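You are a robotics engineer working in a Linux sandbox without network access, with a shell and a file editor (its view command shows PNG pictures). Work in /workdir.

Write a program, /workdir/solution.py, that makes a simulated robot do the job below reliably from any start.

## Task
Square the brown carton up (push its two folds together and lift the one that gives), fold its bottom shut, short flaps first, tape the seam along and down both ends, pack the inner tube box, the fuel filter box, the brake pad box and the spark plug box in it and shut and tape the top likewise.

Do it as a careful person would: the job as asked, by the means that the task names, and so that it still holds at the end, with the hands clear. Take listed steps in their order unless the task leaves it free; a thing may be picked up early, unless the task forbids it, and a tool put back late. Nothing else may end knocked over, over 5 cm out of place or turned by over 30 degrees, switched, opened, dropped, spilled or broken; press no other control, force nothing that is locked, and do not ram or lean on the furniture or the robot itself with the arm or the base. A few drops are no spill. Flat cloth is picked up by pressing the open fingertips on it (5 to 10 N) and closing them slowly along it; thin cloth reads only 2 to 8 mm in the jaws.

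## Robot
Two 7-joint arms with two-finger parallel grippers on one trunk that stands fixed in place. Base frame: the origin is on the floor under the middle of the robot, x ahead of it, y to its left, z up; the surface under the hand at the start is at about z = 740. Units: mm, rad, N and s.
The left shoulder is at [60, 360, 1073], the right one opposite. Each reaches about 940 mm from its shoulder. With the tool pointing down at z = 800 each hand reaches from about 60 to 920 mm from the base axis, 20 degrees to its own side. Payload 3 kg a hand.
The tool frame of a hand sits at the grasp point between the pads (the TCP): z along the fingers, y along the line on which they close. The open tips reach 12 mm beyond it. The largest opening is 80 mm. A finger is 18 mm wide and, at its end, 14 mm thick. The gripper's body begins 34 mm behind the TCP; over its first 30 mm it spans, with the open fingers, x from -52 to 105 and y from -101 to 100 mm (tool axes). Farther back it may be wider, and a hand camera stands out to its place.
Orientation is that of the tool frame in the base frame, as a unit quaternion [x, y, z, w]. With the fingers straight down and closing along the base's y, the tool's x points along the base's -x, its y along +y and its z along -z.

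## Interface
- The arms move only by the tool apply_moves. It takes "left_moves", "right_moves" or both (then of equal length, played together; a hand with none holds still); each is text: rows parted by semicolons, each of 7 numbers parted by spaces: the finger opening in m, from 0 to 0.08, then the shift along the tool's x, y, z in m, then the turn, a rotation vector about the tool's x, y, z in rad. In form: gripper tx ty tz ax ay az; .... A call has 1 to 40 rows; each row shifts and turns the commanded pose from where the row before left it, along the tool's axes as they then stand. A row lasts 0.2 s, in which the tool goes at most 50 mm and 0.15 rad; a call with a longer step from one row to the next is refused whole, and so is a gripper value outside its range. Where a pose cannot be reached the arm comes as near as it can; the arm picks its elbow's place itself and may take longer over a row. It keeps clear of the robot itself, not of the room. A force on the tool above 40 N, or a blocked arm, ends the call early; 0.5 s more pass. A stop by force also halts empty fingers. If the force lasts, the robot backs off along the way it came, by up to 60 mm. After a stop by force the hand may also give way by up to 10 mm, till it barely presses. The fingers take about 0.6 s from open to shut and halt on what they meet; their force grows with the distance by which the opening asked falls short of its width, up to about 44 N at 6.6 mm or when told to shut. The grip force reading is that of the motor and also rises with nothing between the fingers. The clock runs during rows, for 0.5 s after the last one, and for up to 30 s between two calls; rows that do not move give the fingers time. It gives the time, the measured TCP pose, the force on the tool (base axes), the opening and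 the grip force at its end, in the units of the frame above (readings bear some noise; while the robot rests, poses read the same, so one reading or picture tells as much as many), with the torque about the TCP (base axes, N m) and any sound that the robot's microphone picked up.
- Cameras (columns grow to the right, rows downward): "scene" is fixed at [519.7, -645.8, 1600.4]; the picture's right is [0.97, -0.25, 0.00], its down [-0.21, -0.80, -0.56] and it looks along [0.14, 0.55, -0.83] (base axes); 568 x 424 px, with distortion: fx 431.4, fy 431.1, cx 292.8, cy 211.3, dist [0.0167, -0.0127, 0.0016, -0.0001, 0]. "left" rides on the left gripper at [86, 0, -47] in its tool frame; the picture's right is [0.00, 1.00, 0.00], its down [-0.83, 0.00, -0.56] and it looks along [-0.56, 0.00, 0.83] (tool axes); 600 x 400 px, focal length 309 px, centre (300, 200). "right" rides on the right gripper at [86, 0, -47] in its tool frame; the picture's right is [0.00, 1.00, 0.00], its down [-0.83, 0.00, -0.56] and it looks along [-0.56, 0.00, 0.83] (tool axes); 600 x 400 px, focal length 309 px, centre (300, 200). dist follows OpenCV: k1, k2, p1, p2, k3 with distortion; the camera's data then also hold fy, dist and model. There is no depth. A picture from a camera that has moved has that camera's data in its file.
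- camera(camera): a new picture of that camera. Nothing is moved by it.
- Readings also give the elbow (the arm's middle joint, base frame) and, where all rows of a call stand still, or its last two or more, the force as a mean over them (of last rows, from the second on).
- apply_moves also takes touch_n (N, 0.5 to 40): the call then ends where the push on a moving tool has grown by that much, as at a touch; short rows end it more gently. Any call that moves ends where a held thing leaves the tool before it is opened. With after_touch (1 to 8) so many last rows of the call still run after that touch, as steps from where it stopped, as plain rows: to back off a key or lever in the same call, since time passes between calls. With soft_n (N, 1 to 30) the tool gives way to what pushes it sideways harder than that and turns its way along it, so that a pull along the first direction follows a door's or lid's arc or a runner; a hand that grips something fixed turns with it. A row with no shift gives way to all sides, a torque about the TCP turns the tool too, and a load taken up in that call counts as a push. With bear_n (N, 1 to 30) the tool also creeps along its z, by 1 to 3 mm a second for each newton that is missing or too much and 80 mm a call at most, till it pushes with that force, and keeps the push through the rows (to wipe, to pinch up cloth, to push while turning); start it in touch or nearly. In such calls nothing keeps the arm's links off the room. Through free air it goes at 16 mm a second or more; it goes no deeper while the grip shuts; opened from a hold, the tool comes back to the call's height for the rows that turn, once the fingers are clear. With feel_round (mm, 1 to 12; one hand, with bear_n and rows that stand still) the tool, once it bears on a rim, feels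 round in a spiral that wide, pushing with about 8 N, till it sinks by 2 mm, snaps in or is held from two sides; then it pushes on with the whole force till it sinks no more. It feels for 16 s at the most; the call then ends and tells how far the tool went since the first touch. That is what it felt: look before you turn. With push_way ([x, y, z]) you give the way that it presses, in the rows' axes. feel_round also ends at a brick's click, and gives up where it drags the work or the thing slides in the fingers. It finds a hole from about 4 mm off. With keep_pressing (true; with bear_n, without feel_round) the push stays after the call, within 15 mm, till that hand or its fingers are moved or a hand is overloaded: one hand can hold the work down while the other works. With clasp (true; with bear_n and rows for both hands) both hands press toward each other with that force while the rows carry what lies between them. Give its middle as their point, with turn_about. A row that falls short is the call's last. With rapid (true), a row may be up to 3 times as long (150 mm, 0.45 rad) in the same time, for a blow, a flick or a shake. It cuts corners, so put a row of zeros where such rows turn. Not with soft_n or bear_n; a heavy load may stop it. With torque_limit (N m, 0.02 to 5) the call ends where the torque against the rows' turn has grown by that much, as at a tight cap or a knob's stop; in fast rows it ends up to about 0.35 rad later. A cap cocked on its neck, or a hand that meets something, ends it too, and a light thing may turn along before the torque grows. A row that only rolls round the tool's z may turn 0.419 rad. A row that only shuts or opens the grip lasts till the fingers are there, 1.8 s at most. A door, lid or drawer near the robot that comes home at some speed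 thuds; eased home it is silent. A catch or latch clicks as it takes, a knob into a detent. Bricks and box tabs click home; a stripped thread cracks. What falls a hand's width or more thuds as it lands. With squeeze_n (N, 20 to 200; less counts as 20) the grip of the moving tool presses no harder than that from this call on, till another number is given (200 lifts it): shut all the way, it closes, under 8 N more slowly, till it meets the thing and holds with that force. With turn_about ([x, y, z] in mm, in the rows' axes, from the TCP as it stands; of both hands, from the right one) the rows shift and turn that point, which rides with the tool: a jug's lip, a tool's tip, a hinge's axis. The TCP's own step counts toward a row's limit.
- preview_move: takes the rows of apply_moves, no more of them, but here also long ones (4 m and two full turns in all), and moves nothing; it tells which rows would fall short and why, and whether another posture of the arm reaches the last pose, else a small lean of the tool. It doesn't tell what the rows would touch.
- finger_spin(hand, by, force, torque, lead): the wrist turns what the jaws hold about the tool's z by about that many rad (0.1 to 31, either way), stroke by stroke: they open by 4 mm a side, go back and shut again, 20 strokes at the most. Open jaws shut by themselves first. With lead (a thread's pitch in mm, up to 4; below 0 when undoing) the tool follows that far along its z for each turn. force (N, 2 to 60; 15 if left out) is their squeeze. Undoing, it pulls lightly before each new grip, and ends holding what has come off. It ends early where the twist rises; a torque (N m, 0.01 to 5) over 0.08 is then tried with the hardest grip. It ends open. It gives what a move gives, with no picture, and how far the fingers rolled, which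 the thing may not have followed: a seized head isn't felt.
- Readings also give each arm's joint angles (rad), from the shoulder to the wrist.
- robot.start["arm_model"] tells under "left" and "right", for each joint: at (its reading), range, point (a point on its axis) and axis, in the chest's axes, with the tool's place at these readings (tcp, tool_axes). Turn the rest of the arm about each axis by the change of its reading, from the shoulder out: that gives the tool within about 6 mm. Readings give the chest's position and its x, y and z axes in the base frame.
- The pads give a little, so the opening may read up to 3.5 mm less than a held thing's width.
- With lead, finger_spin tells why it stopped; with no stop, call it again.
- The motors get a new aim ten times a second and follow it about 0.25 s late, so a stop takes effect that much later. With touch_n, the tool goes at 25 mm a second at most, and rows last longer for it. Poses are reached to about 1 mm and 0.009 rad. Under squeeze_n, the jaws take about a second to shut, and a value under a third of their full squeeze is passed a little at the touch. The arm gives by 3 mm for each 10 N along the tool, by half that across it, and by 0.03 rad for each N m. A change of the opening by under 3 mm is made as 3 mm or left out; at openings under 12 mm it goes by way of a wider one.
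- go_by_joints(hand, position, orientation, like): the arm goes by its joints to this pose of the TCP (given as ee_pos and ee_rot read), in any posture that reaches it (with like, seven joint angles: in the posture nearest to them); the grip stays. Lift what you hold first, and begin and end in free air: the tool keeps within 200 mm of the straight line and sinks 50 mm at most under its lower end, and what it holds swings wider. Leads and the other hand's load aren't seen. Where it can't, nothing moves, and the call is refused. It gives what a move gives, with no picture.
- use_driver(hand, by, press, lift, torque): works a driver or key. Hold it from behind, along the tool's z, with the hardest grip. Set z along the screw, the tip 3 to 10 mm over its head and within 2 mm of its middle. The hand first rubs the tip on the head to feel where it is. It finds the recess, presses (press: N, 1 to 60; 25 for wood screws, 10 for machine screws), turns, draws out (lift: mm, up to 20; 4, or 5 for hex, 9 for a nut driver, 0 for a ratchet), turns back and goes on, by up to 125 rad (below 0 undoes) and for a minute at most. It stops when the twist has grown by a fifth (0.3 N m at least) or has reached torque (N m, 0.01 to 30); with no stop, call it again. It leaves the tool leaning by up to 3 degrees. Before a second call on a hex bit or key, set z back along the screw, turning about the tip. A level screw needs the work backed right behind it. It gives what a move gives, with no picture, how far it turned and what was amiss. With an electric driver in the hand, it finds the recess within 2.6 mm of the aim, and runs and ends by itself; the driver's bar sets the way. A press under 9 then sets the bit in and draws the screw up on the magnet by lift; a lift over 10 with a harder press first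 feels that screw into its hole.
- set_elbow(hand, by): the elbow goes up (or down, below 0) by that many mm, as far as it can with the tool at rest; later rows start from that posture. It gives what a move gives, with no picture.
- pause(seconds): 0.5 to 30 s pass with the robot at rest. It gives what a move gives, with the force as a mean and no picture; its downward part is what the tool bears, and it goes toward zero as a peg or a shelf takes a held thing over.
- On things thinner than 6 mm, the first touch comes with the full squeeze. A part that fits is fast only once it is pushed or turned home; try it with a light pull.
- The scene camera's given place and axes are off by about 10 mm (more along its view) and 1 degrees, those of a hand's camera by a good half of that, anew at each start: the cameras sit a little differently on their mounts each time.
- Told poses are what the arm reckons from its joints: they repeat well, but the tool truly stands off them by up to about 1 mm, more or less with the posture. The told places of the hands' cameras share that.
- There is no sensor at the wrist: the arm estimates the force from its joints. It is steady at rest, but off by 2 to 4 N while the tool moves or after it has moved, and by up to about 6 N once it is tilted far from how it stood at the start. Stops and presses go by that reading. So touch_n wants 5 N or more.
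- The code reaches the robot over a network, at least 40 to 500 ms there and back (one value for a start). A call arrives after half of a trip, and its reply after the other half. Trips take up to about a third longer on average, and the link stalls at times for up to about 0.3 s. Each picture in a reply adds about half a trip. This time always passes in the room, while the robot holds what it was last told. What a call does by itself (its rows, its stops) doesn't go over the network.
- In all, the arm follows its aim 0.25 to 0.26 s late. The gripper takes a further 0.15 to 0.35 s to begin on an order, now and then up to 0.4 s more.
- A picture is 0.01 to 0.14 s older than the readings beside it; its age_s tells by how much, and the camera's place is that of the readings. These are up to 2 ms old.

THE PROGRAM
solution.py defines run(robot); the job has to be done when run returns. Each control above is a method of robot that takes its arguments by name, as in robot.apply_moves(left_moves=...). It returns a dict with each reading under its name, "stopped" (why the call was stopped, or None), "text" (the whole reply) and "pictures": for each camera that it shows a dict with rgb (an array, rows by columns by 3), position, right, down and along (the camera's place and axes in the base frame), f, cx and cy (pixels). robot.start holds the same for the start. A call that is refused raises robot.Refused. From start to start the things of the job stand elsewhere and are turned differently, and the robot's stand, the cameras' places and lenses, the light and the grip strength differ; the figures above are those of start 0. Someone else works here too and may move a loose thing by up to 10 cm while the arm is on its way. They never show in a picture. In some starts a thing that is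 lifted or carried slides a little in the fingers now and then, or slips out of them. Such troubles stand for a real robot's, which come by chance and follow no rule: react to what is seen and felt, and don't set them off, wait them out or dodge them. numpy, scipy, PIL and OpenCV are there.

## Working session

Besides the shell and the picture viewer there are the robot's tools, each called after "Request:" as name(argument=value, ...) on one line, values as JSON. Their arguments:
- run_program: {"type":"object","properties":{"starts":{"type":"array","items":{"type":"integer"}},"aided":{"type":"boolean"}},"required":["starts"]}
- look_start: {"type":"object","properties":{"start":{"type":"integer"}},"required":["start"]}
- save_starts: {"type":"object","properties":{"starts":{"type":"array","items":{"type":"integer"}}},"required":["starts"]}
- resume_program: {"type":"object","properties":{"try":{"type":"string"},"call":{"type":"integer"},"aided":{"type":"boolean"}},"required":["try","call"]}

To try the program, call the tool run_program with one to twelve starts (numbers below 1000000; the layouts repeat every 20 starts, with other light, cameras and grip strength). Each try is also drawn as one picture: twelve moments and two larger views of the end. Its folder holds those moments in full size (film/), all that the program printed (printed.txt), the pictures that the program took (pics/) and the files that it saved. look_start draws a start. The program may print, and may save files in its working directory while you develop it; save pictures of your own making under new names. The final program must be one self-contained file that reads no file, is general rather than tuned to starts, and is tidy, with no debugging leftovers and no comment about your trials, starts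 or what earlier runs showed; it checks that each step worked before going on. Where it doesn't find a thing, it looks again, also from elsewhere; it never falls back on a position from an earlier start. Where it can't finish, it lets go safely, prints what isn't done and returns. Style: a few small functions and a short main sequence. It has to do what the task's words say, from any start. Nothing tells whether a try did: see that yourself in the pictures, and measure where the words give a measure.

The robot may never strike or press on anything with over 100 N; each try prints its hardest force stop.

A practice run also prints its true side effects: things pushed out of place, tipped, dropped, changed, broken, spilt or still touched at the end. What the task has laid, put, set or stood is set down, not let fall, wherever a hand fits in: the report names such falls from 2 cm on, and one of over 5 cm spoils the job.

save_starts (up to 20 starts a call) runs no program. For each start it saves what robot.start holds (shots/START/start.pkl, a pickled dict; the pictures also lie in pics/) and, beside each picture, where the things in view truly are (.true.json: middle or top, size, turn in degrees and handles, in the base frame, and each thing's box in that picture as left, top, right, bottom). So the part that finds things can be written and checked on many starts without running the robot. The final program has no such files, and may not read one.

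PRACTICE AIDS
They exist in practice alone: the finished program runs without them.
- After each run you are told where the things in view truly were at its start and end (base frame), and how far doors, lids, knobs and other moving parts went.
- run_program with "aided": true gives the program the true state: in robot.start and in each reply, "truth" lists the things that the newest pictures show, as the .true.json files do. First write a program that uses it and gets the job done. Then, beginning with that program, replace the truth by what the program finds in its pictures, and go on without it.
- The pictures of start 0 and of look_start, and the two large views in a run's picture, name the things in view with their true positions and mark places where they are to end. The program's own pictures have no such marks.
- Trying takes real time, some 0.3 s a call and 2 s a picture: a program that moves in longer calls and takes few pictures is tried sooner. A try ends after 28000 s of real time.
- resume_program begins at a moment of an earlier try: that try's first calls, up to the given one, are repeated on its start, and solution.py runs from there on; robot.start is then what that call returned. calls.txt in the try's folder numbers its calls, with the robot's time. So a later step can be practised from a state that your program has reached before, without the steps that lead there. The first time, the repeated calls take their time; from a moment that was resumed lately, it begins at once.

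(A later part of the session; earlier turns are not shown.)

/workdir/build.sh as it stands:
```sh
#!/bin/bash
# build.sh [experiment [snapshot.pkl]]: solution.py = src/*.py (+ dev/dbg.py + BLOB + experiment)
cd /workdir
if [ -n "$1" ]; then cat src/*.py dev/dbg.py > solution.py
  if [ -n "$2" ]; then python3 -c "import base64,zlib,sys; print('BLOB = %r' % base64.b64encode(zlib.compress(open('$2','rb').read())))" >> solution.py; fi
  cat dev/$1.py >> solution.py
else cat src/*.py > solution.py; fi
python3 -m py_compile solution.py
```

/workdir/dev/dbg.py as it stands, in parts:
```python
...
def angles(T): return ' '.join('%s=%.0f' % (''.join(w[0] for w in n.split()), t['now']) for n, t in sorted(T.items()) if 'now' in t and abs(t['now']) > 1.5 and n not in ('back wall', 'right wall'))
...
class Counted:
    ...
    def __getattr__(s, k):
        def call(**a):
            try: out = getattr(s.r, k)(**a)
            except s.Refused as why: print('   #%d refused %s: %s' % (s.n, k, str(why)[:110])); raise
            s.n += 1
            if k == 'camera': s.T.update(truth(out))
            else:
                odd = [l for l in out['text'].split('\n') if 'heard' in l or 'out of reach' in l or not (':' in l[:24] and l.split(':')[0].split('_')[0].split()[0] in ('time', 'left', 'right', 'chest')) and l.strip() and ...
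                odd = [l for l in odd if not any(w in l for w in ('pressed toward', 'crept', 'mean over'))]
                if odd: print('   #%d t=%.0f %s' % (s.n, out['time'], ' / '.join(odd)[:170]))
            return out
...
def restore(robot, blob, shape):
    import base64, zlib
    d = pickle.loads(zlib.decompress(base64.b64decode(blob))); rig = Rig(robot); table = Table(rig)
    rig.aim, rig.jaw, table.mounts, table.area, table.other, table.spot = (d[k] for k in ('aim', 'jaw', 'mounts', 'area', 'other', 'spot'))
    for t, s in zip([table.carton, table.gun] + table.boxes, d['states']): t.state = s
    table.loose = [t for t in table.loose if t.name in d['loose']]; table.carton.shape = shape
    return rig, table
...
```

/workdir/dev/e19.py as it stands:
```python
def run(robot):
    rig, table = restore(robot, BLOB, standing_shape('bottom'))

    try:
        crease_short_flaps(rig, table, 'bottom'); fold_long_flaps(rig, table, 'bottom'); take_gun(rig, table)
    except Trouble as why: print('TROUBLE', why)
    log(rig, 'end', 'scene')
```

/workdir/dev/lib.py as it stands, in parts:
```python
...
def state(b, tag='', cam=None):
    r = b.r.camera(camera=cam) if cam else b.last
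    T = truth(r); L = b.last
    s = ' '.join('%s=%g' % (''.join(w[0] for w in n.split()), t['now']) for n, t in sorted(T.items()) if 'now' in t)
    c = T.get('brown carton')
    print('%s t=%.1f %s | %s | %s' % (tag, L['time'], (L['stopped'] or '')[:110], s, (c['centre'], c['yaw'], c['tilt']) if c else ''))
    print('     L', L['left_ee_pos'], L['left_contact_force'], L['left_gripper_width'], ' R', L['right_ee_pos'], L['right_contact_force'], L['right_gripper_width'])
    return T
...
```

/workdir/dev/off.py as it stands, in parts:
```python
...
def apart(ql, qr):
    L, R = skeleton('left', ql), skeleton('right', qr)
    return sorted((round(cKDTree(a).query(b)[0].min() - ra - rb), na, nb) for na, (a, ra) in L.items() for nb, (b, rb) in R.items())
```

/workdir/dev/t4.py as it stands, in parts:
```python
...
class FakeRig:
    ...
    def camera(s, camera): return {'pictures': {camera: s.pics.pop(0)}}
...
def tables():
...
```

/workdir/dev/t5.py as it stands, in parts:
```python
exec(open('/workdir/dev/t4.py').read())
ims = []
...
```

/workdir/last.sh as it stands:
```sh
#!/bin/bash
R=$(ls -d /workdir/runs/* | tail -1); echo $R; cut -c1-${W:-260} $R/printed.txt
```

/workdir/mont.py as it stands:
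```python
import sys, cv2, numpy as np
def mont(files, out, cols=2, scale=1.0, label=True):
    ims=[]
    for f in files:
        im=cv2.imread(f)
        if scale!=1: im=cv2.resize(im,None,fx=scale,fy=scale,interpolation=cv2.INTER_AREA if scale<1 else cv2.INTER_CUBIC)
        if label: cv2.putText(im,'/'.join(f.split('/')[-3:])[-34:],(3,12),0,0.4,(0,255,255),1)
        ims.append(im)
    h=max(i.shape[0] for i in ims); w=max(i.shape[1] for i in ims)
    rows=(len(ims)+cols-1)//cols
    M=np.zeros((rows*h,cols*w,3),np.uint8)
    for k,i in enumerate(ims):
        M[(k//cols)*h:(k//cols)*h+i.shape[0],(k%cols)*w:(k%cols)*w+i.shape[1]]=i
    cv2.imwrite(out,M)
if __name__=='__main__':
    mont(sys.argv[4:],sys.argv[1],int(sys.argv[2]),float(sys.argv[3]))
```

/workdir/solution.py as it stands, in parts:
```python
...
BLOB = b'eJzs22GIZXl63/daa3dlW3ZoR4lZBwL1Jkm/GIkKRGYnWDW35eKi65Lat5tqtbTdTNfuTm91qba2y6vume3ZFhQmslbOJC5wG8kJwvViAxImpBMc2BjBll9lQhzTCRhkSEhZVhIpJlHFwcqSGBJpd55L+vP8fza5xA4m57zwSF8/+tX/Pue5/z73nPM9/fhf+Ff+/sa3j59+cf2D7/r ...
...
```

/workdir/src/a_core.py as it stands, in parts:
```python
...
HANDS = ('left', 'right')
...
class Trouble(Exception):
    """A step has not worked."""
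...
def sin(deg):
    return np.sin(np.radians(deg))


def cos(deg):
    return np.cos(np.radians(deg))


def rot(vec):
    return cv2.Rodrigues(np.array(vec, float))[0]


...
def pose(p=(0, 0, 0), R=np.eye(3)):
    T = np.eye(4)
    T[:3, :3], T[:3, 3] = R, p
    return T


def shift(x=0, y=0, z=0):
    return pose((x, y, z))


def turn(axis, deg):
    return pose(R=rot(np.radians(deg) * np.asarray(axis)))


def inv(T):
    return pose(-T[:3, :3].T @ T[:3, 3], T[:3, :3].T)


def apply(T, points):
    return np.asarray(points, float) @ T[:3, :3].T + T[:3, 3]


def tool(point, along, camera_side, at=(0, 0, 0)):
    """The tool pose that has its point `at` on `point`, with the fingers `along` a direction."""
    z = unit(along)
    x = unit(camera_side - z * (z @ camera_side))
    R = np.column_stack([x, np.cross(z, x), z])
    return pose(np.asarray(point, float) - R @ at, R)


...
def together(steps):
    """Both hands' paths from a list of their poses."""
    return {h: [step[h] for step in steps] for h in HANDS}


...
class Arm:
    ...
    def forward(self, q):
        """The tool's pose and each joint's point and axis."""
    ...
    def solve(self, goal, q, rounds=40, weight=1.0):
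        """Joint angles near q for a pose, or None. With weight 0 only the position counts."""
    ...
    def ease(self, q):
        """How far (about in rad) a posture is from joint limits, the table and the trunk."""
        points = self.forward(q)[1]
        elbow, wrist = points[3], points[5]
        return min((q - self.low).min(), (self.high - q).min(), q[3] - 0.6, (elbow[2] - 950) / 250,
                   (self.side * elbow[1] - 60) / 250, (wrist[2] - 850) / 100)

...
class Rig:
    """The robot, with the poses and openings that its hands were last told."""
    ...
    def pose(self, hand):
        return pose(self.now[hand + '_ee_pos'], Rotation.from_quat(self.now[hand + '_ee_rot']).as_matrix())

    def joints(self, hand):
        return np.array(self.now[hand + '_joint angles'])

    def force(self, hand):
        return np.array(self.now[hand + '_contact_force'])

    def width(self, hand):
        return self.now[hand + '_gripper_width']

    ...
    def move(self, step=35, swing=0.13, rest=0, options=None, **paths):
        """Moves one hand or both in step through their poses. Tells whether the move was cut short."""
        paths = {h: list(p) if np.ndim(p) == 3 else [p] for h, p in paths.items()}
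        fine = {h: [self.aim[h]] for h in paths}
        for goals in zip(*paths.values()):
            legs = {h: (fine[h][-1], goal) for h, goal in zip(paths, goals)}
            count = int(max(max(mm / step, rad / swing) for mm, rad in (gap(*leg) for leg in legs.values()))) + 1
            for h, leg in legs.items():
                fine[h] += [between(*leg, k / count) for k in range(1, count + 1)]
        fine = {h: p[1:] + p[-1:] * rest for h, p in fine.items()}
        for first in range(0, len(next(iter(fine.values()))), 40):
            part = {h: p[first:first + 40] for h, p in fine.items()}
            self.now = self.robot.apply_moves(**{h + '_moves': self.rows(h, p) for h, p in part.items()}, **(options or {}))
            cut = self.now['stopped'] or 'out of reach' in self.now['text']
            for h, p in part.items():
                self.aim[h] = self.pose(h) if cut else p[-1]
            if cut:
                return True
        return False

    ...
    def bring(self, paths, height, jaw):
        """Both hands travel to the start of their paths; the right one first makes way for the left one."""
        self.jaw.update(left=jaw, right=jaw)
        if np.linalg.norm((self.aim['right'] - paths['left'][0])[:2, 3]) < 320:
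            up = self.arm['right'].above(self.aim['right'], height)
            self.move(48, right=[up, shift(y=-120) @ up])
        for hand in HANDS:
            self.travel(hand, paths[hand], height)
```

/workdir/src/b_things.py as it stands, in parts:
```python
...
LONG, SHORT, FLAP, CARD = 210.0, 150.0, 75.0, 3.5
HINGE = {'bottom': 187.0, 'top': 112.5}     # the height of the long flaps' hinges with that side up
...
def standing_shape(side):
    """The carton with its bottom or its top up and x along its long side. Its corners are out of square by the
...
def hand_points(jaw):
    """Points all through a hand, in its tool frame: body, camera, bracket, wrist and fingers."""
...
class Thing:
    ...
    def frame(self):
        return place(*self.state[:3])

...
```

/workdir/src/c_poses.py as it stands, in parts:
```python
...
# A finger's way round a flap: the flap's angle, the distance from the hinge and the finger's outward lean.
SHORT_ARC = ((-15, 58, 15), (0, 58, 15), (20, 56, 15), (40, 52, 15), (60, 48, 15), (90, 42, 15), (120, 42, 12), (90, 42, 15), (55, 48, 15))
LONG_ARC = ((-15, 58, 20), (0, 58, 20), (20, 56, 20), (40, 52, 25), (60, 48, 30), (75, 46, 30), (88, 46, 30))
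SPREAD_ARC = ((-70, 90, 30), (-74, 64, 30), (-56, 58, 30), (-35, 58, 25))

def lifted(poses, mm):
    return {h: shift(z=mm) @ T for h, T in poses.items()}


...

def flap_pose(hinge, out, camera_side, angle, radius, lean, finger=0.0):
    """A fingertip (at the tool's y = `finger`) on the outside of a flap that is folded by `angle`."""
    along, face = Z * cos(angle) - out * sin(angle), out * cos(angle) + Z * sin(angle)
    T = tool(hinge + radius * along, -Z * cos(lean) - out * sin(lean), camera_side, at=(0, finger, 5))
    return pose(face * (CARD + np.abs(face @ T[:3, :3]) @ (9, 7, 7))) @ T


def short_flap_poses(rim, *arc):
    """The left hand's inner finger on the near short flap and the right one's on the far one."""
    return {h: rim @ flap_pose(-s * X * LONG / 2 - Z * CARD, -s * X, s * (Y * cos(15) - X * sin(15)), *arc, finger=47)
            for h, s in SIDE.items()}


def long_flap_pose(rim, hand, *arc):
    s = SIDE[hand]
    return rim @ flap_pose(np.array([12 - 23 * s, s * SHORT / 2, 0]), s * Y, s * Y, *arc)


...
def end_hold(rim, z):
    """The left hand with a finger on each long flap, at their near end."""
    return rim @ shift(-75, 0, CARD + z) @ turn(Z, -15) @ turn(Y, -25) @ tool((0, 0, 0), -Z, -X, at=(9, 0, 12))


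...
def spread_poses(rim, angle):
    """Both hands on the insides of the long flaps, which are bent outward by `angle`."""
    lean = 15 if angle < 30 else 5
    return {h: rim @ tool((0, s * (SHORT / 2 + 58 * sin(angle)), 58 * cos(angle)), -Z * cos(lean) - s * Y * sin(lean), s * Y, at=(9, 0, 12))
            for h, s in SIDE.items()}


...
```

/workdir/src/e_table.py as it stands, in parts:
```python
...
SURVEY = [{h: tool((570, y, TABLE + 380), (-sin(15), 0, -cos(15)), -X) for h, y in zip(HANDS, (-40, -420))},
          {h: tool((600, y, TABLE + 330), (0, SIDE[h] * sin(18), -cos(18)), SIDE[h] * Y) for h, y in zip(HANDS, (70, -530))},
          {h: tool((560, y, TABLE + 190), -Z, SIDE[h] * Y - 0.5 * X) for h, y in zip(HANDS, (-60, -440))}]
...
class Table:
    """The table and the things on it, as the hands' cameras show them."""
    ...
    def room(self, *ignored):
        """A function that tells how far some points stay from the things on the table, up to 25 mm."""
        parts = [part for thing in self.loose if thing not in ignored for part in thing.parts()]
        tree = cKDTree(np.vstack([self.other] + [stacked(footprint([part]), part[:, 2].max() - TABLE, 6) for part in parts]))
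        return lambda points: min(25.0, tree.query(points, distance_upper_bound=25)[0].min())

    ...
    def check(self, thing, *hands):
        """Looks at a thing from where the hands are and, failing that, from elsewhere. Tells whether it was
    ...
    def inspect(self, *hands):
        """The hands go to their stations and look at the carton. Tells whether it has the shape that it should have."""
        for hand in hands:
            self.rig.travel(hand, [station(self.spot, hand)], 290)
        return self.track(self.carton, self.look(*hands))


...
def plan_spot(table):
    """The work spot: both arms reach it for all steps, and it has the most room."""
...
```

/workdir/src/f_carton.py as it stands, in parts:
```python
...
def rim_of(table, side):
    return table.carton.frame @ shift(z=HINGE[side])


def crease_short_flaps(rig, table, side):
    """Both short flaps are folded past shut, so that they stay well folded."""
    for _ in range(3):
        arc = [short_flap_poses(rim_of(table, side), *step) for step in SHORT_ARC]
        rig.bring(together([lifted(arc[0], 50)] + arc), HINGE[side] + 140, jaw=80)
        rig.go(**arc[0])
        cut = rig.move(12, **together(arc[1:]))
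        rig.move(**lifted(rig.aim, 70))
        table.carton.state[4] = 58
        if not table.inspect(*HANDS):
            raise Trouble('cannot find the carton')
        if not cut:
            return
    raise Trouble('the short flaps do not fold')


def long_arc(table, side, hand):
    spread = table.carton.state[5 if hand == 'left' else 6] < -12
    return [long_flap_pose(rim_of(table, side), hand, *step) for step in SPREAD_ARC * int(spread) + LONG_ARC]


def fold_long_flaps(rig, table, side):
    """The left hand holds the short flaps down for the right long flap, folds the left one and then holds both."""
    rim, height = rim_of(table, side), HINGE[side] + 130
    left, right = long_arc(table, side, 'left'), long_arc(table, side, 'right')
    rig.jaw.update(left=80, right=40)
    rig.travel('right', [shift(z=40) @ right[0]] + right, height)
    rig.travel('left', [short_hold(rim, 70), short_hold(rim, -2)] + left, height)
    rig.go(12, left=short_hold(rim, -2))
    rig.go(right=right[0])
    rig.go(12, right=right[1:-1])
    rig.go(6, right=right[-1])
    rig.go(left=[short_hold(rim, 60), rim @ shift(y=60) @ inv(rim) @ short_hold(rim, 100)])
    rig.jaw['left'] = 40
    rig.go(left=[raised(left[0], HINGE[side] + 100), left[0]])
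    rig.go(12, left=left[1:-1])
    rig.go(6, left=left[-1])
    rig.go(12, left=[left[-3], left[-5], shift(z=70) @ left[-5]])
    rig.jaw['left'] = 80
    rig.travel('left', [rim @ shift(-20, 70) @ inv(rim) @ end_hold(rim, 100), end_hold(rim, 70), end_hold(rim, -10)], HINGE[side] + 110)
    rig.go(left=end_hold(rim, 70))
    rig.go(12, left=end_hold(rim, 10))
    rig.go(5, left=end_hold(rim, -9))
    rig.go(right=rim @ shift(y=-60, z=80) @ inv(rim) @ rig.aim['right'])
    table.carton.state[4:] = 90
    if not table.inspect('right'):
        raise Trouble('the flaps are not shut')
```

```bash
cd /workdir && python3 - <<'EOF'
p='src/c_poses.py'; s=open(p).read()
s=s.replace('''SHORT_ARC = ((-15, 58, 15), (0, 58, 15), (20, 56, 15), (40, 52, 15), (60, 48, 15), (90, 42, 15), (120, 42, 12), (90, 42, 15), (55, 48, 15))''',
'''SHORT_ARC = ((-12, 58, 3), (0, 58, 3), (20, 56, 5), (40, 52, 9), (60, 48, 12), (90, 42, 15), (120, 42, 13), (90, 42, 15), (55, 48, 12))''')
s=s.replace('''def flap_pose(hinge, out, camera_side, angle, radius, lean, finger=0.0):''','''def flap_pose(hinge, out, camera_side, angle, radius, lean, finger=0.0, aside=0):''')
s=s.replace('''-Z * cos(lean) - out * sin(lean), camera_side, at=(0, finger, 5))''','''-Z * cos(lean) - out * sin(lean) - aside, camera_side, at=(0, finger, 5))''')
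s=s.replace('''    """The left hand's inner finger on the near short flap and the right one's on the far one."""
    return {h: rim @ flap_pose(-s * X * LONG / 2 - Z * CARD, -s * X, s * (Y * cos(15) - X * sin(15)), *arc, finger=47)
''','''    """The left hand's inner finger on the far short flap and the right one's on the near one."""
    return {h: rim @ flap_pose(s * X * LONG / 2 - Z * CARD, s * X, s * (Y * cos(10) + X * sin(10)), *arc, finger=-47, aside=0.45 * s * Y)
''')
s=s.replace("turn(Z, -15) @ turn(Y, -25)", "turn(Z, -35) @ turn(Y, -25)").replace("shift(-75, 0, CARD + z)", "shift(-65, 0, CARD + z)")
open(p,'w').write(s)
p='src/a_core.py'; s=open(p).read()
a=s.index('        """Both hands travel to the start of their paths; the right'); b=s.index("        for hand in HANDS:\n            self.travel")
s=s[:a]+'''        """Both hands travel to the start of their paths."""
        self.jaw.update(left=jaw, right=jaw)
'''+s[b:]
open(p,'w').write(s)
EOF
cat > dev/fake.py <<'EOF'
# kinematic stand-in for the robot: reach, arm-to-arm clearance and room per step
__name__ = 'x'; exec(open('/workdir/dev/t4.py').read())
class Fake:
    class Refused(Exception): pass
    def __init__(s, table):
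        s.q = {h: Q0[h].copy() for h in HANDS}; s.cmd = {h: ARM[h].forward(s.q[h])[0] for h in HANDS}; s.jaw = dict(left=80, right=80)
        s.t, s.calls, s.table, s.ignore, s.extra = 0, 0, table, (), {}; s.reset(); s.start = dict(S0, **s.read())
    def reset(s): s.ease, s.near, s.room, s.hops, s.roomf = (9, ''), (999,), (99, ''), 0, None
    def read(s, text=''):
        d = dict(stopped=None, text=text, time=s.t)
        for h in HANDS:
            T = ARM[h].forward(s.q[h])[0]
            d.update({h + '_ee_pos': T[:3, 3], h + '_ee_rot': Rotation.from_matrix(T[:3, :3]).as_quat(), h + '_joint angles': s.q[h], h + '_contact_force': np.zeros(3), h + '_gripper_width': s.jaw[h] or s.table.fake_width})
        return d
    def note(s, hands):
        if s.roomf is None: s.roomf = s.table.room(*s.ignore)
        for h in hands:
            s.ease = min(s.ease, (round(ARM[h].ease(s.q[h]), 2), h[0] + str(s.calls)))
            P = apply(ARM[h].forward(s.q[h])[0], np.vstack([hand_points(s.jaw[h] or s.table.fake_width)] + s.extra.get(h, [])))
            s.room = min(s.room, (round(s.roomf(P)), h[0] + str(s.calls)))
        s.near = min(s.near, apart(s.q['left'], s.q['right'])[0] + (s.calls,))
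    def apply_moves(s, **a):
        rows = {h: [np.array(r.split(), float) for r in a[h + '_moves'].split(';')] for h in HANDS if h + '_moves' in a}; text = ''; s.calls += 1
        for k in range(len(next(iter(rows.values())))):
            for h, R in rows.items():
                r = R[k]; assert np.linalg.norm(r[1:4]) <= 0.05 and np.linalg.norm(r[4:]) <= 0.15
                s.jaw[h] = r[0] * 1000; s.cmd[h] = s.cmd[h] @ pose(r[1:4] * 1000, rot(r[4:])); q = ARM[h].solve(s.cmd[h], s.q[h], 15)
                if q is None: text = 'out of reach ' + h
                else: s.q[h] = q
            s.t += 0.2
            if k % 2 or k == len(R) - 1: s.note(rows)
        if text:
            print('      !! call %d %s' % (s.calls, text))
            for h in rows: s.cmd[h] = ARM[h].forward(s.q[h])[0]
        s.t += 0.8
        return s.read(text)
    def go_by_joints(s, hand, position, like, orientation):
        q0, s.calls = s.q[hand], s.calls + 1; s.hops += 1
        for k in np.linspace(0, 1, 9)[1:]: s.q[hand] = q0 + k * (np.array(like) - q0); s.note([hand])
        s.cmd[hand] = ARM[hand].forward(s.q[hand])[0]; s.t += 4
        return s.read()
    def pause(s, seconds): s.t += seconds; return s.read()
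    def report(s, tag):
        bad = s.ease[0] < 0.05 or s.near[0] < 60 or s.room[0] < 4
        if bad or VERBOSE: print('  %s %-26s t=%3.0f ease %s near %s room %s hops %d' % ('!!' if bad else '  ', tag, s.t, s.ease, s.near, s.room, s.hops))
        s.reset()
VERBOSE = True
Table.look = lambda self, *h: []
Table.track = lambda self, thing, views: True
def fake(t):
    robot = Fake(t); t.fake_width = 22; rig = t.rig = Rig(robot)
    for poses in SURVEY: rig.move(48, **poses)
    robot.reset()
    return robot, rig
def step(f, rig, table, *a, ignore=()):
    rig.robot.ignore = ignore; rig.robot.roomf = None
    try: f(rig, table, *a)
    except Trouble as why: print('  TROUBLE', why)
    rig.robot.report(f.__name__ + ' ' + ' '.join(str(getattr(x, 'name', x)) for x in a[:1] if not isinstance(x, np.ndarray)))
EOF
cat > dev/t7.py <<'EOF'
exec(open('/workdir/dev/fake.py').read())
import sys
T = tables()
for n in map(int, sys.argv[1:]):
    t = T[n]; robot, rig = fake(t); print('layout', n)
    step(square_up, rig, t); print(t.spot[:2, 3])
    step(flip, rig, t, 'stand', t.spot, standing_shape('bottom'), 0, 0, 0, 0)
    step(crease_short_flaps, rig, t, 'bottom'); step(fold_long_flaps, rig, t, 'bottom'); step(take_gun, rig, t, ignore=(t.gun,))
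EOF
python3 - <<'EOF'
exec(open('/workdir/dev/fake.py').read())
for n,t in tables().items(): print(n, plan_spot(t)[:2,3], end='; ')
EOF
time python3 dev/t7.py 18 0 12
```

```text
Traceback (most recent call last):
  File "<stdin>", line 2, in <module>
  File "<string>", line 17, in tables
  File "<string>", line 35, in survey
  File "<string>", line 178, in table_top
cv2.error: OpenCV(4.12.0) :-1: error: (-5:Bad argument) in function 'morphologyEx'
> Overload resolution failed:
>  - src is not a numpy array, neither a scalar
>  - Expected Ptr<cv::UMat> for argument 'src'

Traceback (most recent call last):
  File "/workdir/dev/t7.py", line 3, in <module>
    T = tables()
  File "<string>", line 17, in tables
  File "<string>", line 35, in survey
  File "<string>", line 178, in table_top
cv2.error: OpenCV(4.12.0) :-1: error: (-5:Bad argument) in function 'morphologyEx'
> Overload resolution failed:
>  - src is not a numpy array, neither a scalar
>  - Expected Ptr<cv::UMat> for argument 'src'


real	0m0.524s
user	0m0.647s
sys	0m0.066s
```

```bash
cd /workdir && ls dev/table*.pkl | wc -l; sed -i 's/^VERBOSE = True$/VERBOSE = True\nTABLES = tables()/' dev/fake.py; sed -i 's/^T = tables()/T = TABLES/' dev/t7.py
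python3 - <<'EOF'
exec(open('/workdir/dev/fake.py').read())
for n,t in TABLES.items(): print(n, plan_spot(t)[:2,3].astype(int), end='; ')
EOF
time python3 dev/t7.py 18 0 12
```

```text
0
0 [ 550 -201]; 1 [ 550 -201]; 2 [ 510 -221]; 3 [ 520 -251]; 4 [ 550 -201]; 5 [ 540 -169]; 6 [ 590 -163]; 7 [ 570 -183]; 8 [ 550 -201]; 9 [ 550 -201]; 10 [ 540 -209]; 11 [ 490 -248]; 12 [ 550 -201]; 13 [ 600 -153]; 14 [ 580 -187]; 15 [ 490 -223]; 16 [ 530 -230]; 17 [ 550 -201]; 18 [ 500 -241]; 19 [ 550 -201]; layout 18
  !! square_up                  t= 56 ease (np.float64(0.42), 'l7') near (148, 'hand', 'hand', 16) room (1, 'l8') hops 0
[ 500.   -241.19]
     flip stand                 t= 99 ease (np.float64(0.51), 'l22') near (149, 'hand', 'hand', 28) room (25, 'l22') hops 3
  !! crease_short_flaps bottom  t=120 ease (np.float64(0.08), 'r40') near (34, 'hand', 'hand', 41) room (25, 'l38') hops 1
  !! fold_long_flaps bottom     t=153 ease (np.float64(0.51), 'l61') near (4, 'hand', 'hand', 52) room (25, 'l48') hops 0
     take_gun                   t=164 ease (np.float64(0.64), 'r66') near (98, 'hand', 'fore', 66) room (25, 'r64') hops 0
layout 0
     square_up                  t= 57 ease (np.float64(0.5), 'l14') near (143, 'hand', 'hand', 16) room (11, 'r13') hops 0
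[ 550.   -201.18]
     flip stand                 t=100 ease (np.float64(0.65), 'r25') near (149, 'hand', 'hand', 28) room (25, 'l22') hops 3
  !! crease_short_flaps bottom  t=117 ease (np.float64(0.22), 'r40') near (34, 'hand', 'hand', 41) room (25, 'l38') hops 0
  !! fold_long_flaps bottom     t=150 ease (np.float64(0.59), 'l59') near (4, 'hand', 'hand', 50) room (25, 'l46') hops 0
     take_gun                   t=160 ease (np.float64(0.8), 'r64') near (142, 'hand', 'fore', 64) room (25, 'r62') hops 0
layout 12
     square_up                  t= 43 ease (np.float64(0.63), 'l8') near (148, 'hand', 'hand', 10) room (11, 'r7') hops 0
[ 550.   -201.18]
     flip stand                 t= 86 ease (np.float64(0.65), 'r19') near (149, 'hand', 'hand', 22) room (25, 'l16') hops 3
  !! crease_short_flaps bottom  t=103 ease (np.float64(0.22), 'r34') near (34, 'hand', 'hand', 35) room (25, 'l32') hops 0
  !! fold_long_flaps bottom     t=136 ease (np.float64(0.59), 'l53') near (4, 'hand', 'hand', 44) room (25, 'l40') hops 0
     take_gun                   t=146 ease (np.float64(0.91), 'r58') near (137, 'hand', 'fore', 58) room (25, 'r56') hops 0ls: cannot access 'dev/table*.pkl': No such file or directory

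real	0m16.483s
user	0m16.436s
sys	0m0.146s
```

```bash
cd /workdir && cat dev/e13.py | cut -c1-260
```

```text
def long_pose(F, s, angle, r, lean, x=0):
    out = s * Y
    along, face = Z * cos(angle) - out * sin(angle), out * cos(angle) + Z * sin(angle)
    return F @ tool(x * X + 75 * out + r * along + CARD * face, -Z * cos(lean) - out * sin(lean), out, at=(-9, 0, 12))
def run(robot):
    rig = Rig(robot)
    F = true_place(rig) @ shift(z=112.5)
    def S(angle, r, lean=15, up=0):
        return {h: F @ shift(z=up) @ flap_pose(np.array([-s * 105, 0, -3.5]), -s * X, s * (Y * cos(15) - X * sin(15)), angle, r, lean) for h, s in SIDE.items()}
    rig.jaw.update(left=80, right=80)
    arc = [S(*a) for a in ((-15, 58), (0, 58), (20, 56), (40, 52), (60, 48), (90, 42), (112, 42, 12))]
    for h in HANDS: rig.travel(h, [S(-15, 58, up=60)[h]] + [a[h] for a in arc], TABLE + 280)
    rig.move(**arc[0]); log(rig, 'beside')
    rig.move(step=12, **together(arc[1:])); log(rig, 'fold')
    rig.move(step=15, **together([S(90, 42), S(55, 48), S(45, 50, up=40)])); log(rig, 'back', 'scene')
    def hold(z): return F @ tool((0, 45, z), -Z, Y, at=(0, 0, 12))
    R = [long_pose(F, -1, *a, x=35) for a in ((-70, 90, 30), (-74, 64, 30), (-56, 58, 30), (-35, 58, 25), (-15, 58, 20), (0, 58, 20), (20, 56, 20), (40, 52, 25), (60, 48, 30), (75, 46, 30), (92, 46, 30))]
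    rig.jaw.update(right=40)
    rig.travel('right', R, TABLE + 240)
    rig.move(left=[raised(rig.aim['left'], TABLE + 210), hold(80)])
    for z in (45, 25, 10, 3, 0, -2):
        rig.move(step=12, left=hold(z)); log(rig, 'hold %d' % z)
    for k, T in enumerate(R):
        rig.move(step=15, right=T); log(rig, 'right %d' % k)
    rig.move(left=[hold(60), shift(y=100) @ hold(100)]); log(rig, 'left off', 'scene')
    L = [long_pose(F, 1, *a, x=-10) for a in ((-70, 90, 30), (-74, 64, 30), (-56, 58, 30), (-35, 58, 25), (-15, 58, 20), (0, 58, 20), (20, 56, 20), (40, 52, 25), (60, 48, 30), (75, 46, 30), (92, 46, 30), (60, 48, 30), (30, 56, 25))]
    rig.jaw.update(left=40)
    rig.travel('left', L, TABLE + 240)
    for k, T in enumerate(L):
        rig.move(step=15, left=T); log(rig, 'left %d' % k)
    def both(z, lean=25): return F @ shift(-80, 0, 3.5 + z) @ turn(Y, -lean) @ tool((0, 0, 0), -Z, -X, at=(9, 0, 12))
    rig.jaw.update(left=80)
    rig.move(left=shift(y=40, z=80) @ rig.aim['left'])
    rig.move(left=[shift(-40, 90, 0) @ both(110), both(80)])
    for z in (45, 20, 5, 0, -5, -10):
        rig.move(step=12, left=both(z)); log(rig, 'both %d' % z)
    rig.move(right=shift(y=-60, z=80) @ rig.aim['right']); log(rig, 'right off', 'scene')
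```

```bash
cd /workdir && cat dev/e11.py | cut -c1-240; cat dev/e12.py | cut -c1-240
```

```text
HELD = shift(-42, -17, -2) @ tool((0, 0, 0), -Z, -X)
def cp(middle, spot, squeeze, lean, rise=14):
    top = X * sin(lean) + Z * cos(lean)
    return {h: middle @ tool((spot[0], s * (SHORT / 2 + CARD - squeeze), spot[1]), -s * Y * cos(rise) - top * sin(rise),
                             top, at=(9, 0, 12)) for h, s in SIDE.items()}
def flip(rig, here, there, h0, h1, spot, lean):
    def K(a, lift): return between(here, there, a / 90) @ shift(z=h0 * cos(a) + h1 * sin(a) + lift) @ turn(Y, a)
    def H(K, sq): return cp(K, spot, sq, lean)
    way = [K(0, 12)] + [K(a, 12) for a in range(10, 91, 10)] + [K(90, 1)]
    rig.jaw.update(left=44, right=44)
    for h in HANDS: rig.travel(h, [H(K(0, 0), -30)[h]] + [H(k, 4)[h] for k in way], TABLE + 300)
    rig.move(**H(K(0, 0), -30)); log(rig, 'beside')
    rig.move(step=10, **H(K(0, 0), -2)); rig.move(step=3, **H(K(0, 0), 4)); log(rig, 'squeeze')
    rig.move(step=15, swing=0.08, options={'clasp': True, 'bear_n': 14}, **together([H(k, 4) for k in way])); log(rig, 'turned')
    rig.move(step=5, **together([H(K(90, 1), sq) for sq in (-4, -25)])); log(rig, 'off')
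    rig.move(**{h: raised(rig.aim[h], TABLE + 300) for h in HANDS}); log(rig, 'up', 'scene')

ITEMS = [((749, 35), 157, (105, 50, 44)), ((789, 131), 7, (75, 42, 40)), ((557, 145), -106, (80, 52, 22)), ((561, 24), 146, (88, 28, 26))]
def spread(rig, C):
    def S(a, r=58, lean=15, up=0):
        return {h: C @ tool((0, s * (75 + r * sin(a)), 112.5 + r * cos(a) + up), -Z * cos(lean) - s * Y * sin(lean), s * Y, at=(9, 0, 12)) for h, s in SIDE.items()}
    rig.jaw.update(left=60, right=60)
    for h in HANDS: rig.travel(h, [S(-8, up=50)[h], S(-8)[h], S(90)[h]], TABLE + 260)
    rig.move(**S(-8)); log(rig, 'in')
    rig.move(step=15, **together([S(a, 58, 15 if a < 30 else 5) for a in list(range(0, 111, 10)) + [90, 70, 50, 35]] + [S(35, up=90)])); log(rig, 'spread', 'scene')
def run(robot):
    rig = Rig(robot)
    flip(rig, true_place(rig), pose((550, -215, TABLE)), 108.5, 59, (-30, 55), -75)
    spread(rig, true_place(rig))
    C = true_place(rig)
    rig.travel('right', [tool((480, -560, TABLE + 300), -Z, -X)], TABLE + 300)
    for k, tilt, inset, x, y in ((0, 30, (10, 8), 25, -15), (1, 0, (30, 0), 12, 35), (2, 0, (25, 2), 15, -15), (3, 0, (30, 2), 15, 35)):
        xy, yaw, size = ITEMS[k]
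        put = C @ tool((x, y, 81), -Z, -X)
        grip = tool((-size[0] / 2 + inset[0], 0, size[2] - inset[1]), X * sin(tilt) - Z * cos(tilt), X)
        ways = [pose((*xy, TABLE)) @ turn(Z, yaw + k) @ grip for k in (0, 180)]
        def path(take): return [take, raised(take, TABLE + 150), raised(shift(y=180) @ put, TABLE + 240), raised(put, TABLE + 240), put]
        es = [rig.arm['left'].best_posture(path(T), rig.joints('left'), 12)[1] for T in ways]; print(es)
        take = ways[np.argmax(es)]
        rig.jaw['left'] = min(80, size[1] + 26)
        try: rig.travel('left', path(take), TABLE + 220)
        except Trouble as e: print(e); continue
        rig.move(left=shift(z=30) @ take); rig.move(step=12, left=take)
        rig.grip(20, left=0); print(rig.width('left'), rig.now['left_grasp_force'])
        rig.move(left=path(take)[1:-1] + [shift(z=60) @ put]); log(rig, 'over')
        for dz in (30, 15, 6, 0):
            rig.move(step=8, left=shift(z=dz) @ put); T = log(rig, 'down %d' % dz)
        print([(n, t['centre']) for n, t in T.items() if 'box' in n], rig.pose('left')[2, 3] - TABLE)
        rig.grip(left=size[1] + 12); T = log(rig, 'open')
        rig.move(left=raised(put, TABLE + 240)); T = log(rig, 'up', 'left')
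        print([(n, t['centre']) for n, t in T.items() if 'box' in n])
        rig.move(left=path(take)[2])
ITEMS = [((749, 35), 157, (105, 50, 44)), ((789, 131), 7, (75, 42, 40)), ((557, 145), -106, (80, 52, 22)), ((561, 24), 146, (88, 28, 26))]
def run(robot):
    rig = Rig(robot)
    C = true_place(rig)
    rig.travel('right', [tool((480, -560, TABLE + 300), -Z, -X)], TABLE + 300)
    for k, tilt, inset, x, y in ((0, 24, (14, 7), 27, -22), (1, 35, (9, 5), 15, 26), (2, 0, (25, 2), 20, -20), (3, 0, (30, 2), 18, 28)):
        xy, yaw, size = ITEMS[k]
        put = C @ tool((x, y, 81), -Z, -X)
        grip = tool((-size[0] / 2 + inset[0], 0, size[2] - inset[1]), X * sin(tilt) - Z * cos(tilt), X)
        ways = [pose((*xy, TABLE)) @ turn(Z, yaw + k) @ grip for k in (0, 180)]
        def path(take): return [take, raised(take, TABLE + 280), raised(put, TABLE + 280), put]
        es = [rig.arm['left'].best_posture([raised(T, TABLE + 280)] + path(T), rig.joints('left'), 16)[1] for T in ways]; print(es)
        take = ways[np.argmax(es)]
        rig.jaw['left'] = min(80, size[1] + 26)
        try: rig.travel('left', path(take), TABLE + 280)
        except Trouble as e: print(e); continue
        rig.move(left=shift(z=30) @ take); rig.move(step=12, left=take)
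        rig.grip(20, left=0); print(rig.width('left'), rig.now['left_grasp_force'])
        rig.move(left=path(take)[1:-1] + [shift(z=60) @ put]); log(rig, 'over')
        for dz in (30, 15, 6, 0):
            rig.move(step=8, left=shift(z=dz) @ put); T = log(rig, 'down %d' % dz)
        print([(n, t['centre'], t['tilt']) for n, t in T.items() if 'box' in n], rig.pose('left')[2, 3] - TABLE)
        rig.grip(left=size[1] + 10); T = log(rig, 'open')
        rig.move(left=raised(put, TABLE + 280)); T = log(rig, 'up', 'left')
        print([(n, t['centre'], t['tilt']) for n, t in T.items() if 'box' in n])
```

```bash
cd /workdir && python3 - <<'EOF'
p='src/f_carton.py'; s=open(p).read()
s=s.replace('''def crease_short_flaps(''','''def spread_flaps(rig, table, side):
    """The long flaps are bent outward until they stay out of the hands' way."""
    for _ in range(3):
        arc = [spread_poses(rim_of(table, side), angle) for angle in (-10, *range(0, 111, 10), 90, 70, 50, 35)]
        rig.bring(together([lifted(arc[0], 50)] + arc), HINGE[side] + 140, jaw=60)
        if not rig.move(15, **arc[0]):
            rig.move(15, **together(arc[1:]))
        rig.move(**lifted(rig.aim, 70))
        table.carton.state[5:] = -52
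        if not table.inspect(*HANDS):
            table.carton.state[5:] = 0
            table.check(table.carton, *HANDS)
        if table.carton.state[5:].max() < -40:
            return
    raise Trouble('the long flaps do not stay spread')


def crease_short_flaps(''')
s=s.replace('''def long_arc(table, side, hand):
    spread = table.carton.state[5 if hand == 'left' else 6] < -12
    return [long_flap_pose(rim_of(table, side), hand, *step) for step in SPREAD_ARC * int(spread) + LONG_ARC]


''','')
s=s.replace("    left, right = long_arc(table, side, 'left'), long_arc(table, side, 'right')\n", "    left, right = ([long_flap_pose(rim, hand, *step) for step in LONG_ARC] for hand in HANDS)\n")
open(p,'w').write(s)
p='src/c_poses.py'; s=open(p).read()
s=s.replace('''LONG_ARC = ((-15, 58, 20), (0, 58, 20), (20, 56, 20), (40, 52, 25), (60, 48, 30), (75, 46, 30), (88, 46, 30))
SPREAD_ARC = ((-70, 90, 30), (-74, 64, 30), (-56, 58, 30), (-35, 58, 25))''','''LONG_ARC = ((-66, 92, 30), (-72, 64, 30), (-56, 58, 30), (-35, 58, 25), (-15, 58, 20), (0, 58, 20), (20, 56, 20), (40, 52, 25),
            (60, 48, 30), (75, 46, 30), (88, 46, 30))''')
s=s.replace("np.array([12 - 23 * s, s * SHORT / 2, 0])", "np.array([18 - 28 * s, s * SHORT / 2, 0])").replace("tool((0, 45, z), -Z, Y", "tool((0, 48, z), -Z, Y")
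open(p,'w').write(s)
EOF
sed -i "s/    step(crease_short_flaps, rig, t, 'bottom');/    step(spread_flaps, rig, t, 'bottom'); step(crease_short_flaps, rig, t, 'bottom');/" dev/t7.py
sed -i "s/crease_short_flaps(rig, table, 'bottom');/spread_flaps(rig, table, 'bottom'); crease_short_flaps(rig, table, 'bottom');/" dev/e19.py
sed -i "s/round(ARM\[h\].ease(s.q\[h\]), 2)/round(float(ARM[h].ease(s.q[h])), 2)/" dev/fake.py
python3 dev/t7.py 18 13; ./build.sh e19 runs/061_start38/snap_51.pkl
```

```text
layout 18
  !! square_up                  t= 56 ease (0.42, 'l7') near (148, 'hand', 'hand', 16) room (1, 'l8') hops 0
[ 500.   -241.19]
     flip stand                 t= 99 ease (0.51, 'l22') near (149, 'hand', 'hand', 28) room (25, 'l22') hops 3
  !! spread_flaps bottom        t=115 ease (0.62, 'r41') near (42, 'hand', 'hand', 39) room (25, 'l38') hops 0
  !! crease_short_flaps bottom  t=136 ease (0.08, 'r47') near (34, 'hand', 'hand', 48) room (25, 'l45') hops 1
  !! fold_long_flaps bottom     t=177 ease (0.48, 'l70') near (5, 'wrist', 'fore', 68) room (25, 'l55') hops 1
     take_gun                   t=188 ease (0.64, 'r75') near (97, 'hand', 'fore', 75) room (25, 'r73') hops 0
layout 13
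  !! square_up                  t= 55 ease (0.69, 'l7') near (143, 'hand', 'hand', 15) room (1, 'l8') hops 0
[ 600.   -153.25]
     flip stand                 t= 97 ease (0.58, 'r33') near (149, 'hand', 'hand', 26) room (25, 'l22') hops 2
  !! spread_flaps bottom        t=113 ease (0.72, 'l41') near (42, 'hand', 'hand', 37) room (25, 'l36') hops 0
  !! crease_short_flaps bottom  t=130 ease (0.17, 'l43') near (34, 'hand', 'hand', 46) room (16, 'l45') hops 0
  !! fold_long_flaps bottom     t=167 ease (0.68, 'l64') near (8, 'hand', 'hand', 64) room (25, 'l51') hops 0
     take_gun                   t=178 ease (0.54, 'r69') near (103, 'hand', 'fore', 69) room (25, 'r67') hops 0
```

Request:
resume_program(try="061_start38", call=49, aided=true)

```text
start 38: the program ran to its end; ended at 189 s after 42 calls; force stops 1, the hardest at 42 N; side effects: pc carton back bottom is still touched; pc carton front bottom is still touched; picture: runs/064_start38/film.png
truly, at the start (base frame, mm): brown carton middle [615.0, -247.0, 742.0], turned -108.0 degrees; inner tube box middle [657.0, -48.0, 762.0], turned 0.0 degrees; brown carton inside top [568.0, -231.0, 818.0], turned -108.0 degrees; fuel filter box middle [575.0, 87.0, 760.0], turned -90.0 degrees; brake pad box middle [457.0, 29.0, 751.0], turned -13.0 degrees; spark plug box middle [536.0, -63.0, 753.0], turned -166.0 degrees; brown carton back bottom flap middle [479.0, -360.0, 751.0], turned to 0.0 degrees (shut 90.0, open 0.0); brown carton back wall middle [568.0, -389.0, 751.0], turned to 178.0 degrees (shut 90.0, open 0.0); brown carton right bottom flap middle [473.0, -390.0, 744.0], turned to -0.0 degrees (shut 90.0, open 0.0); brown carton back top flap middle [657.0, -418.0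, 751.0], turned to 0.0 degrees (shut 90.0, open 0.0); brown carton front bottom flap middle [526.0, -217.0, 742.0], turned to 0.0 degrees (shut 90.0, open 0.0); brown carton left bottom flap middle [539.0, -190.0, 748.0], turned to 0.0 degrees (shut 90.0, open 0.0); brown carton left wall middle [624.0, -218.0, 748.0], turned to 2.0 degrees (shut 90.0, open 0.0); blue tape gun middle [602.0, -592.0, 769.0], turned -2.0 degrees; brown carton front top flap middle [704.0, -276.0, 742.0], turned to 0.0 degrees (shut 90.0, open 0.0); brown carton left top flap middle [710.0, -246.0, 748.0], turned to 0.0 degrees (shut 90.0, open 0.0)
truly, at the end (base frame, mm): brown carton middle [481.0, -138.0, 869.0], turned -160.0 degrees; inner tube box middle [657.0, -48.0, 762.0], turned 0.0 degrees; fuel filter box middle [575.0, 87.0, 760.0], turned -90.0 degrees; brake pad box middle [457.0, 29.0, 751.0], turned -13.0 degrees; spark plug box middle [536.0, -63.0, 753.0], turned -166.0 degrees; brown carton right bottom flap middle [442.0, -234.0, 923.0], turned to 88.4 degrees (shut 90.0, open 0.0); brown carton back bottom flap middle [520.0, -249.0, 942.0], turned to 66.4 degrees (shut 90.0, open 0.0); brown carton right wall middle [407.0, -247.0, 870.0], turned to 89.3 degrees (shut 90.0, open 0.0); brown carton front bottom flap middle [491.0, -165.0, 949.0], turned to 51.1 degrees (shut 90.0, open 0.0); brown carton back wall middle [533.0, -283.0, 871.0], turned to 90.7 degrees (shut 90.0, open 0.0); blue tape gun middle [602.0, -592.0, 769.0], turned -2.0 degrees; brown carton left bottom flap middle [571.0, -185.0, 924.0], turned to 87.9 degrees (shut 90.0, open 0.0); brown carton right top flap middle [407.0, -248.0, 780.0], turned to 0.0 degrees (shut 90.0, open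 0.0); brown carton left wall middle [607.0, -173.0, 870.0], turned to 89.3 degrees (shut 90.0, open 0.0); brown carton front top flap middle [485.0, -148.0, 777.0], turned to 14.4 degrees (shut 90.0, open 0.0); brown carton left top flap middle [607.0, -175.0, 780.0], turned to 0.0 degrees (shut 90.0, open 0.0)
truly, parts that move: brown carton back bottom flap turns from 90 (shut) to 0 (open) degrees: 0 at the start, -55.5 to 83 on the way, 66.4 at the end; brown carton back wall turns from 90 (shut) to 0 (open) degrees: 178 at the start, 90.7 to 178 on the way, 90.7 at the end; brown carton right bottom flap turns from 90 (shut) to 0 (open) degrees: -0 at the start, -0 to 89.8 on the way, 88.4 at the end; brown carton back top flap turns from 90 (shut) to 0 (open) degrees: 0 at the start, -2.9 to 1.2 on the way, -1.1 at the end; brown carton front bottom flap turns from 90 (shut) to 0 (open) degrees: 0 at the start, -55.2 to 83.9 on the way, 51.1 at the end; brown carton left bottom flap turns from 90 (shut) to 0 (open) degrees: 0 at the start, 0 to 89.9 on the way, 87.9 at the end; brown carton left wall turns from 90 (shut) to 0 (open) degrees: 2 at the start, 2 to 89.3 on the way, 89.3 at the end; brown carton front top flap turns from 90 (shut) to 0 (open) degrees: 0 at the start, 0 to 16.7 on the way, 14.4 at the end
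turn about the tool's z of: [4.538, -2.793]
   #18 t=142 right joints allow a turn about the tool's z of: [4.363, -1.222]
  #20 t=142 see carton True 0.87 was [ 503.2 -243.4   21.8] is [ 504.5 -243.    22.8    3.2   72.3  -53.8  -55.7] true [ 504.  -242.5 -158. ] bbf=-55 fbf=-55 lbf=52 lw=87 rbf=55
== crease_short_flaps bottom done at call 20 t=142
   #21 t=145 right joints allow a turn about the tool's z of: [4.363, -1.396]
   #22 t=148 left joints allow a turn about the tool's z of: [3.84, -2.269]
   #23 t=150 left joints allow a turn about the tool's z of: [3.84, -2.269]
   #24 t=151 right joints allow a turn about the tool's z of: [4.538, -1.396]
   #25 t=157 right joints allow a turn about the tool's z of: [0.0, -2.443]
   #26 t=158 right joints allow a turn about the tool's z of: [0.0, -2.443]
   #27 t=160 left joints allow a turn about the tool's z of: [3.84, -2.269]
   #28 t=162 left joints allow a turn about the tool's z of: [4.189, -2.967]
   #29 t=166 left joints allow a turn about the tool's z of: [4.014, -2.967]
   #30 t=167 left joints allow a turn about the tool's z of: [4.014, -2.967]
   #31 t=171 left joints allow a turn about the tool's z of: [1.222, -1.047]
   #32 t=174 left joints allow a turn about the tool's z of: [5.061, -0.873]
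   #33 t=175 left joints allow a turn about the tool's z of: [0.873, -0.698]
   #34 t=177 left joints allow a turn about the tool's z of: [5.061, -1.571]
   #35 t=179 left joints allow a turn about the tool's z of: [5.061, -1.571]
   #36 t=180 right joints allow a turn about the tool's z of: [4.189, -2.443]
   #37 t=183 right joints allow a turn about the tool's z of: [4.189, -2.094]
  #38 t=183 see carton True 0.76 was [ 504.5 -243.    22.8] is [ 490.3 -222.4   20.   -10.    90.    90.5   55.9] true [ 506. -207. -160.] bbf=72 btf=-3 fbf=58 ftf=16 lbf=88 lw=89 rbf=89
== fold_long_flaps bottom done at call 38 t=183
   #39 t=184 right joints allow a turn about the tool's z of: [4.189, -2.094]
   #41 t=189 right joints allow a turn about the tool's z of: [2.967, -4.014] / stops so far: 1, the hardest at 42 N / stopped in row 3 (left hand): the force on the tool passed its l
TROUBLE stopped in row 3 (left hand): the force on the tool passed its limit at 42 N (the readings are from after the stop); the commanded pose is now the measured one
end t=189 stopped in row 3 (left hand): the force on the tool passed i| bbf=66 fbf=51 lbf=88 lw=89 rbf=88 | [ 481 -138  869] y-160 t89 FL [-0.8 -2.2  7.9] FR [ 3.1 -1.9  0.4]
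```

```bash
cd /workdir && sed -i "s/for w in ('pressed toward', 'crept', 'mean over'))/for w in ('pressed toward', 'crept', 'mean over', 'joints allow'))/" dev/dbg.py; ./last.sh | grep -v "joints allow"; python3 mont.py v/a.png 4 0.6 runs/064_start38/film/*.png
```

```text
/workdir/runs/064_start38
  #9 t=123 see carton True 0.87 was [ 501.4 -242.    22. ] is [ 503.2 -243.4   21.8    3.6    0.2  -53.6  -54.2] true [ 502. -243. -158.] bbf=-56 fbf=-55 lw=85
== spread_flaps bottom done at call 9 t=123
  #20 t=142 see carton True 0.87 was [ 503.2 -243.4   21.8] is [ 504.5 -243.    22.8    3.2   72.3  -53.8  -55.7] true [ 504.  -242.5 -158. ] bbf=-55 fbf=-55 lbf=52 lw=87 rbf=55
== crease_short_flaps bottom done at call 20 t=142
  #38 t=183 see carton True 0.76 was [ 504.5 -243.    22.8] is [ 490.3 -222.4   20.   -10.    90.    90.5   55.9] true [ 506. -207. -160.] bbf=72 btf=-3 fbf=58 ftf=16 lbf=88 lw=89 rbf=89
== fold_long_flaps bottom done at call 38 t=183
TROUBLE stopped in row 3 (left hand): the force on the tool passed its limit at 42 N (the readings are from after the stop); the commanded pose is now the measured one
end t=189 stopped in row 3 (left hand): the force on the tool passed i| bbf=66 fbf=51 lbf=88 lw=89 rbf=88 | [ 481 -138  869] y-160 t89 FL [-0.8 -2.2  7.9] FR [ 3.1 -1.9  0.4] 
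```

View /workdir/v/a.png

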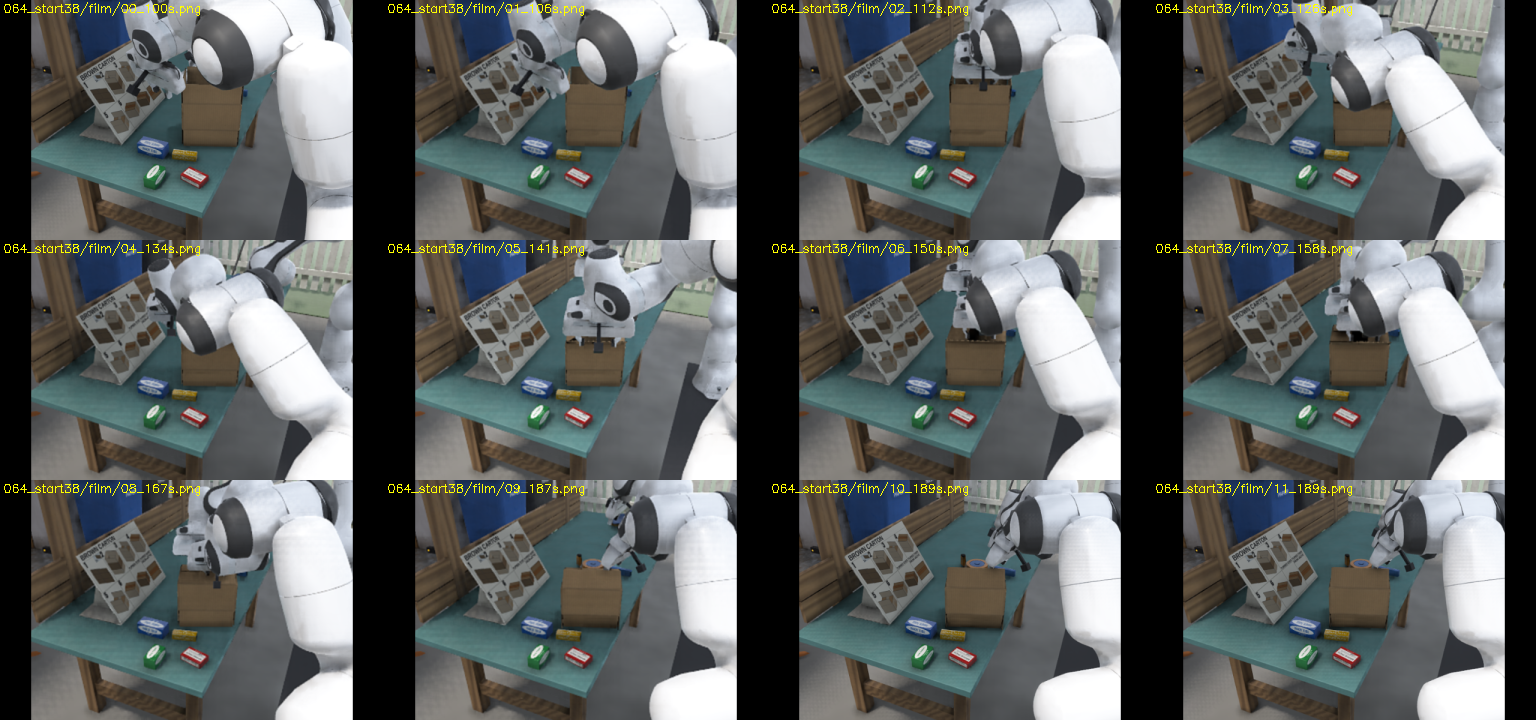

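```bash
cd /workdir && cat >> dev/dbg.py <<'EOF'
def verbose(rig, frame):
    """logs the carton's true place in the frame after every move"""
    move = rig.move
    def logged(*a, **k):
        out = move(*a, **k); n = rig.robot.n; rig.robot.camera(camera='scene'); T = rig.robot.T; rig.robot.T = {}; rig.robot.n = n
        w = T.get('back wall') or T.get('brown carton'); c = T.get('brown carton')
        p = apply(inv(frame), c['centre']) if c else np.zeros(3); R = frame[:3, :3].T
        print(' #%d %s c%s y%s %s | L%s R%s' % (n, '+'.join(h[0] + str(apply(inv(frame), rig.pose(h)[:3, 3]).astype(int)) for h in HANDS if h in k), p[:2], c and c['yaw'], angles(T), R @ rig.force('left'), R @ rig.force('right')))
        return out
    rig.move = logged
EOF
cat > dev/e19.py <<'EOF'
def run(robot):
    rig, table = restore(robot, BLOB, standing_shape('bottom'))
    verbose(rig, rim_of(table, 'bottom'))
    try:
        fold_long_flaps(rig, table, 'bottom')
    except Trouble as why: print('TROUBLE', why)
EOF
ls runs/064_start38/*.pkl; sed -n 66,70p runs/064_start38/calls.txt; ./build.sh e19 runs/064_start38/snap_20.pkl
```

```text
runs/064_start38/snap_20.pkl
runs/064_start38/snap_38.pkl
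runs/064_start38/snap_9.pkl
66 141.5 s go_by_joints
67 142.3 s apply_moves
68 142.5 s camera
69 142.8 s camera
70 144.9 s apply_moves
```

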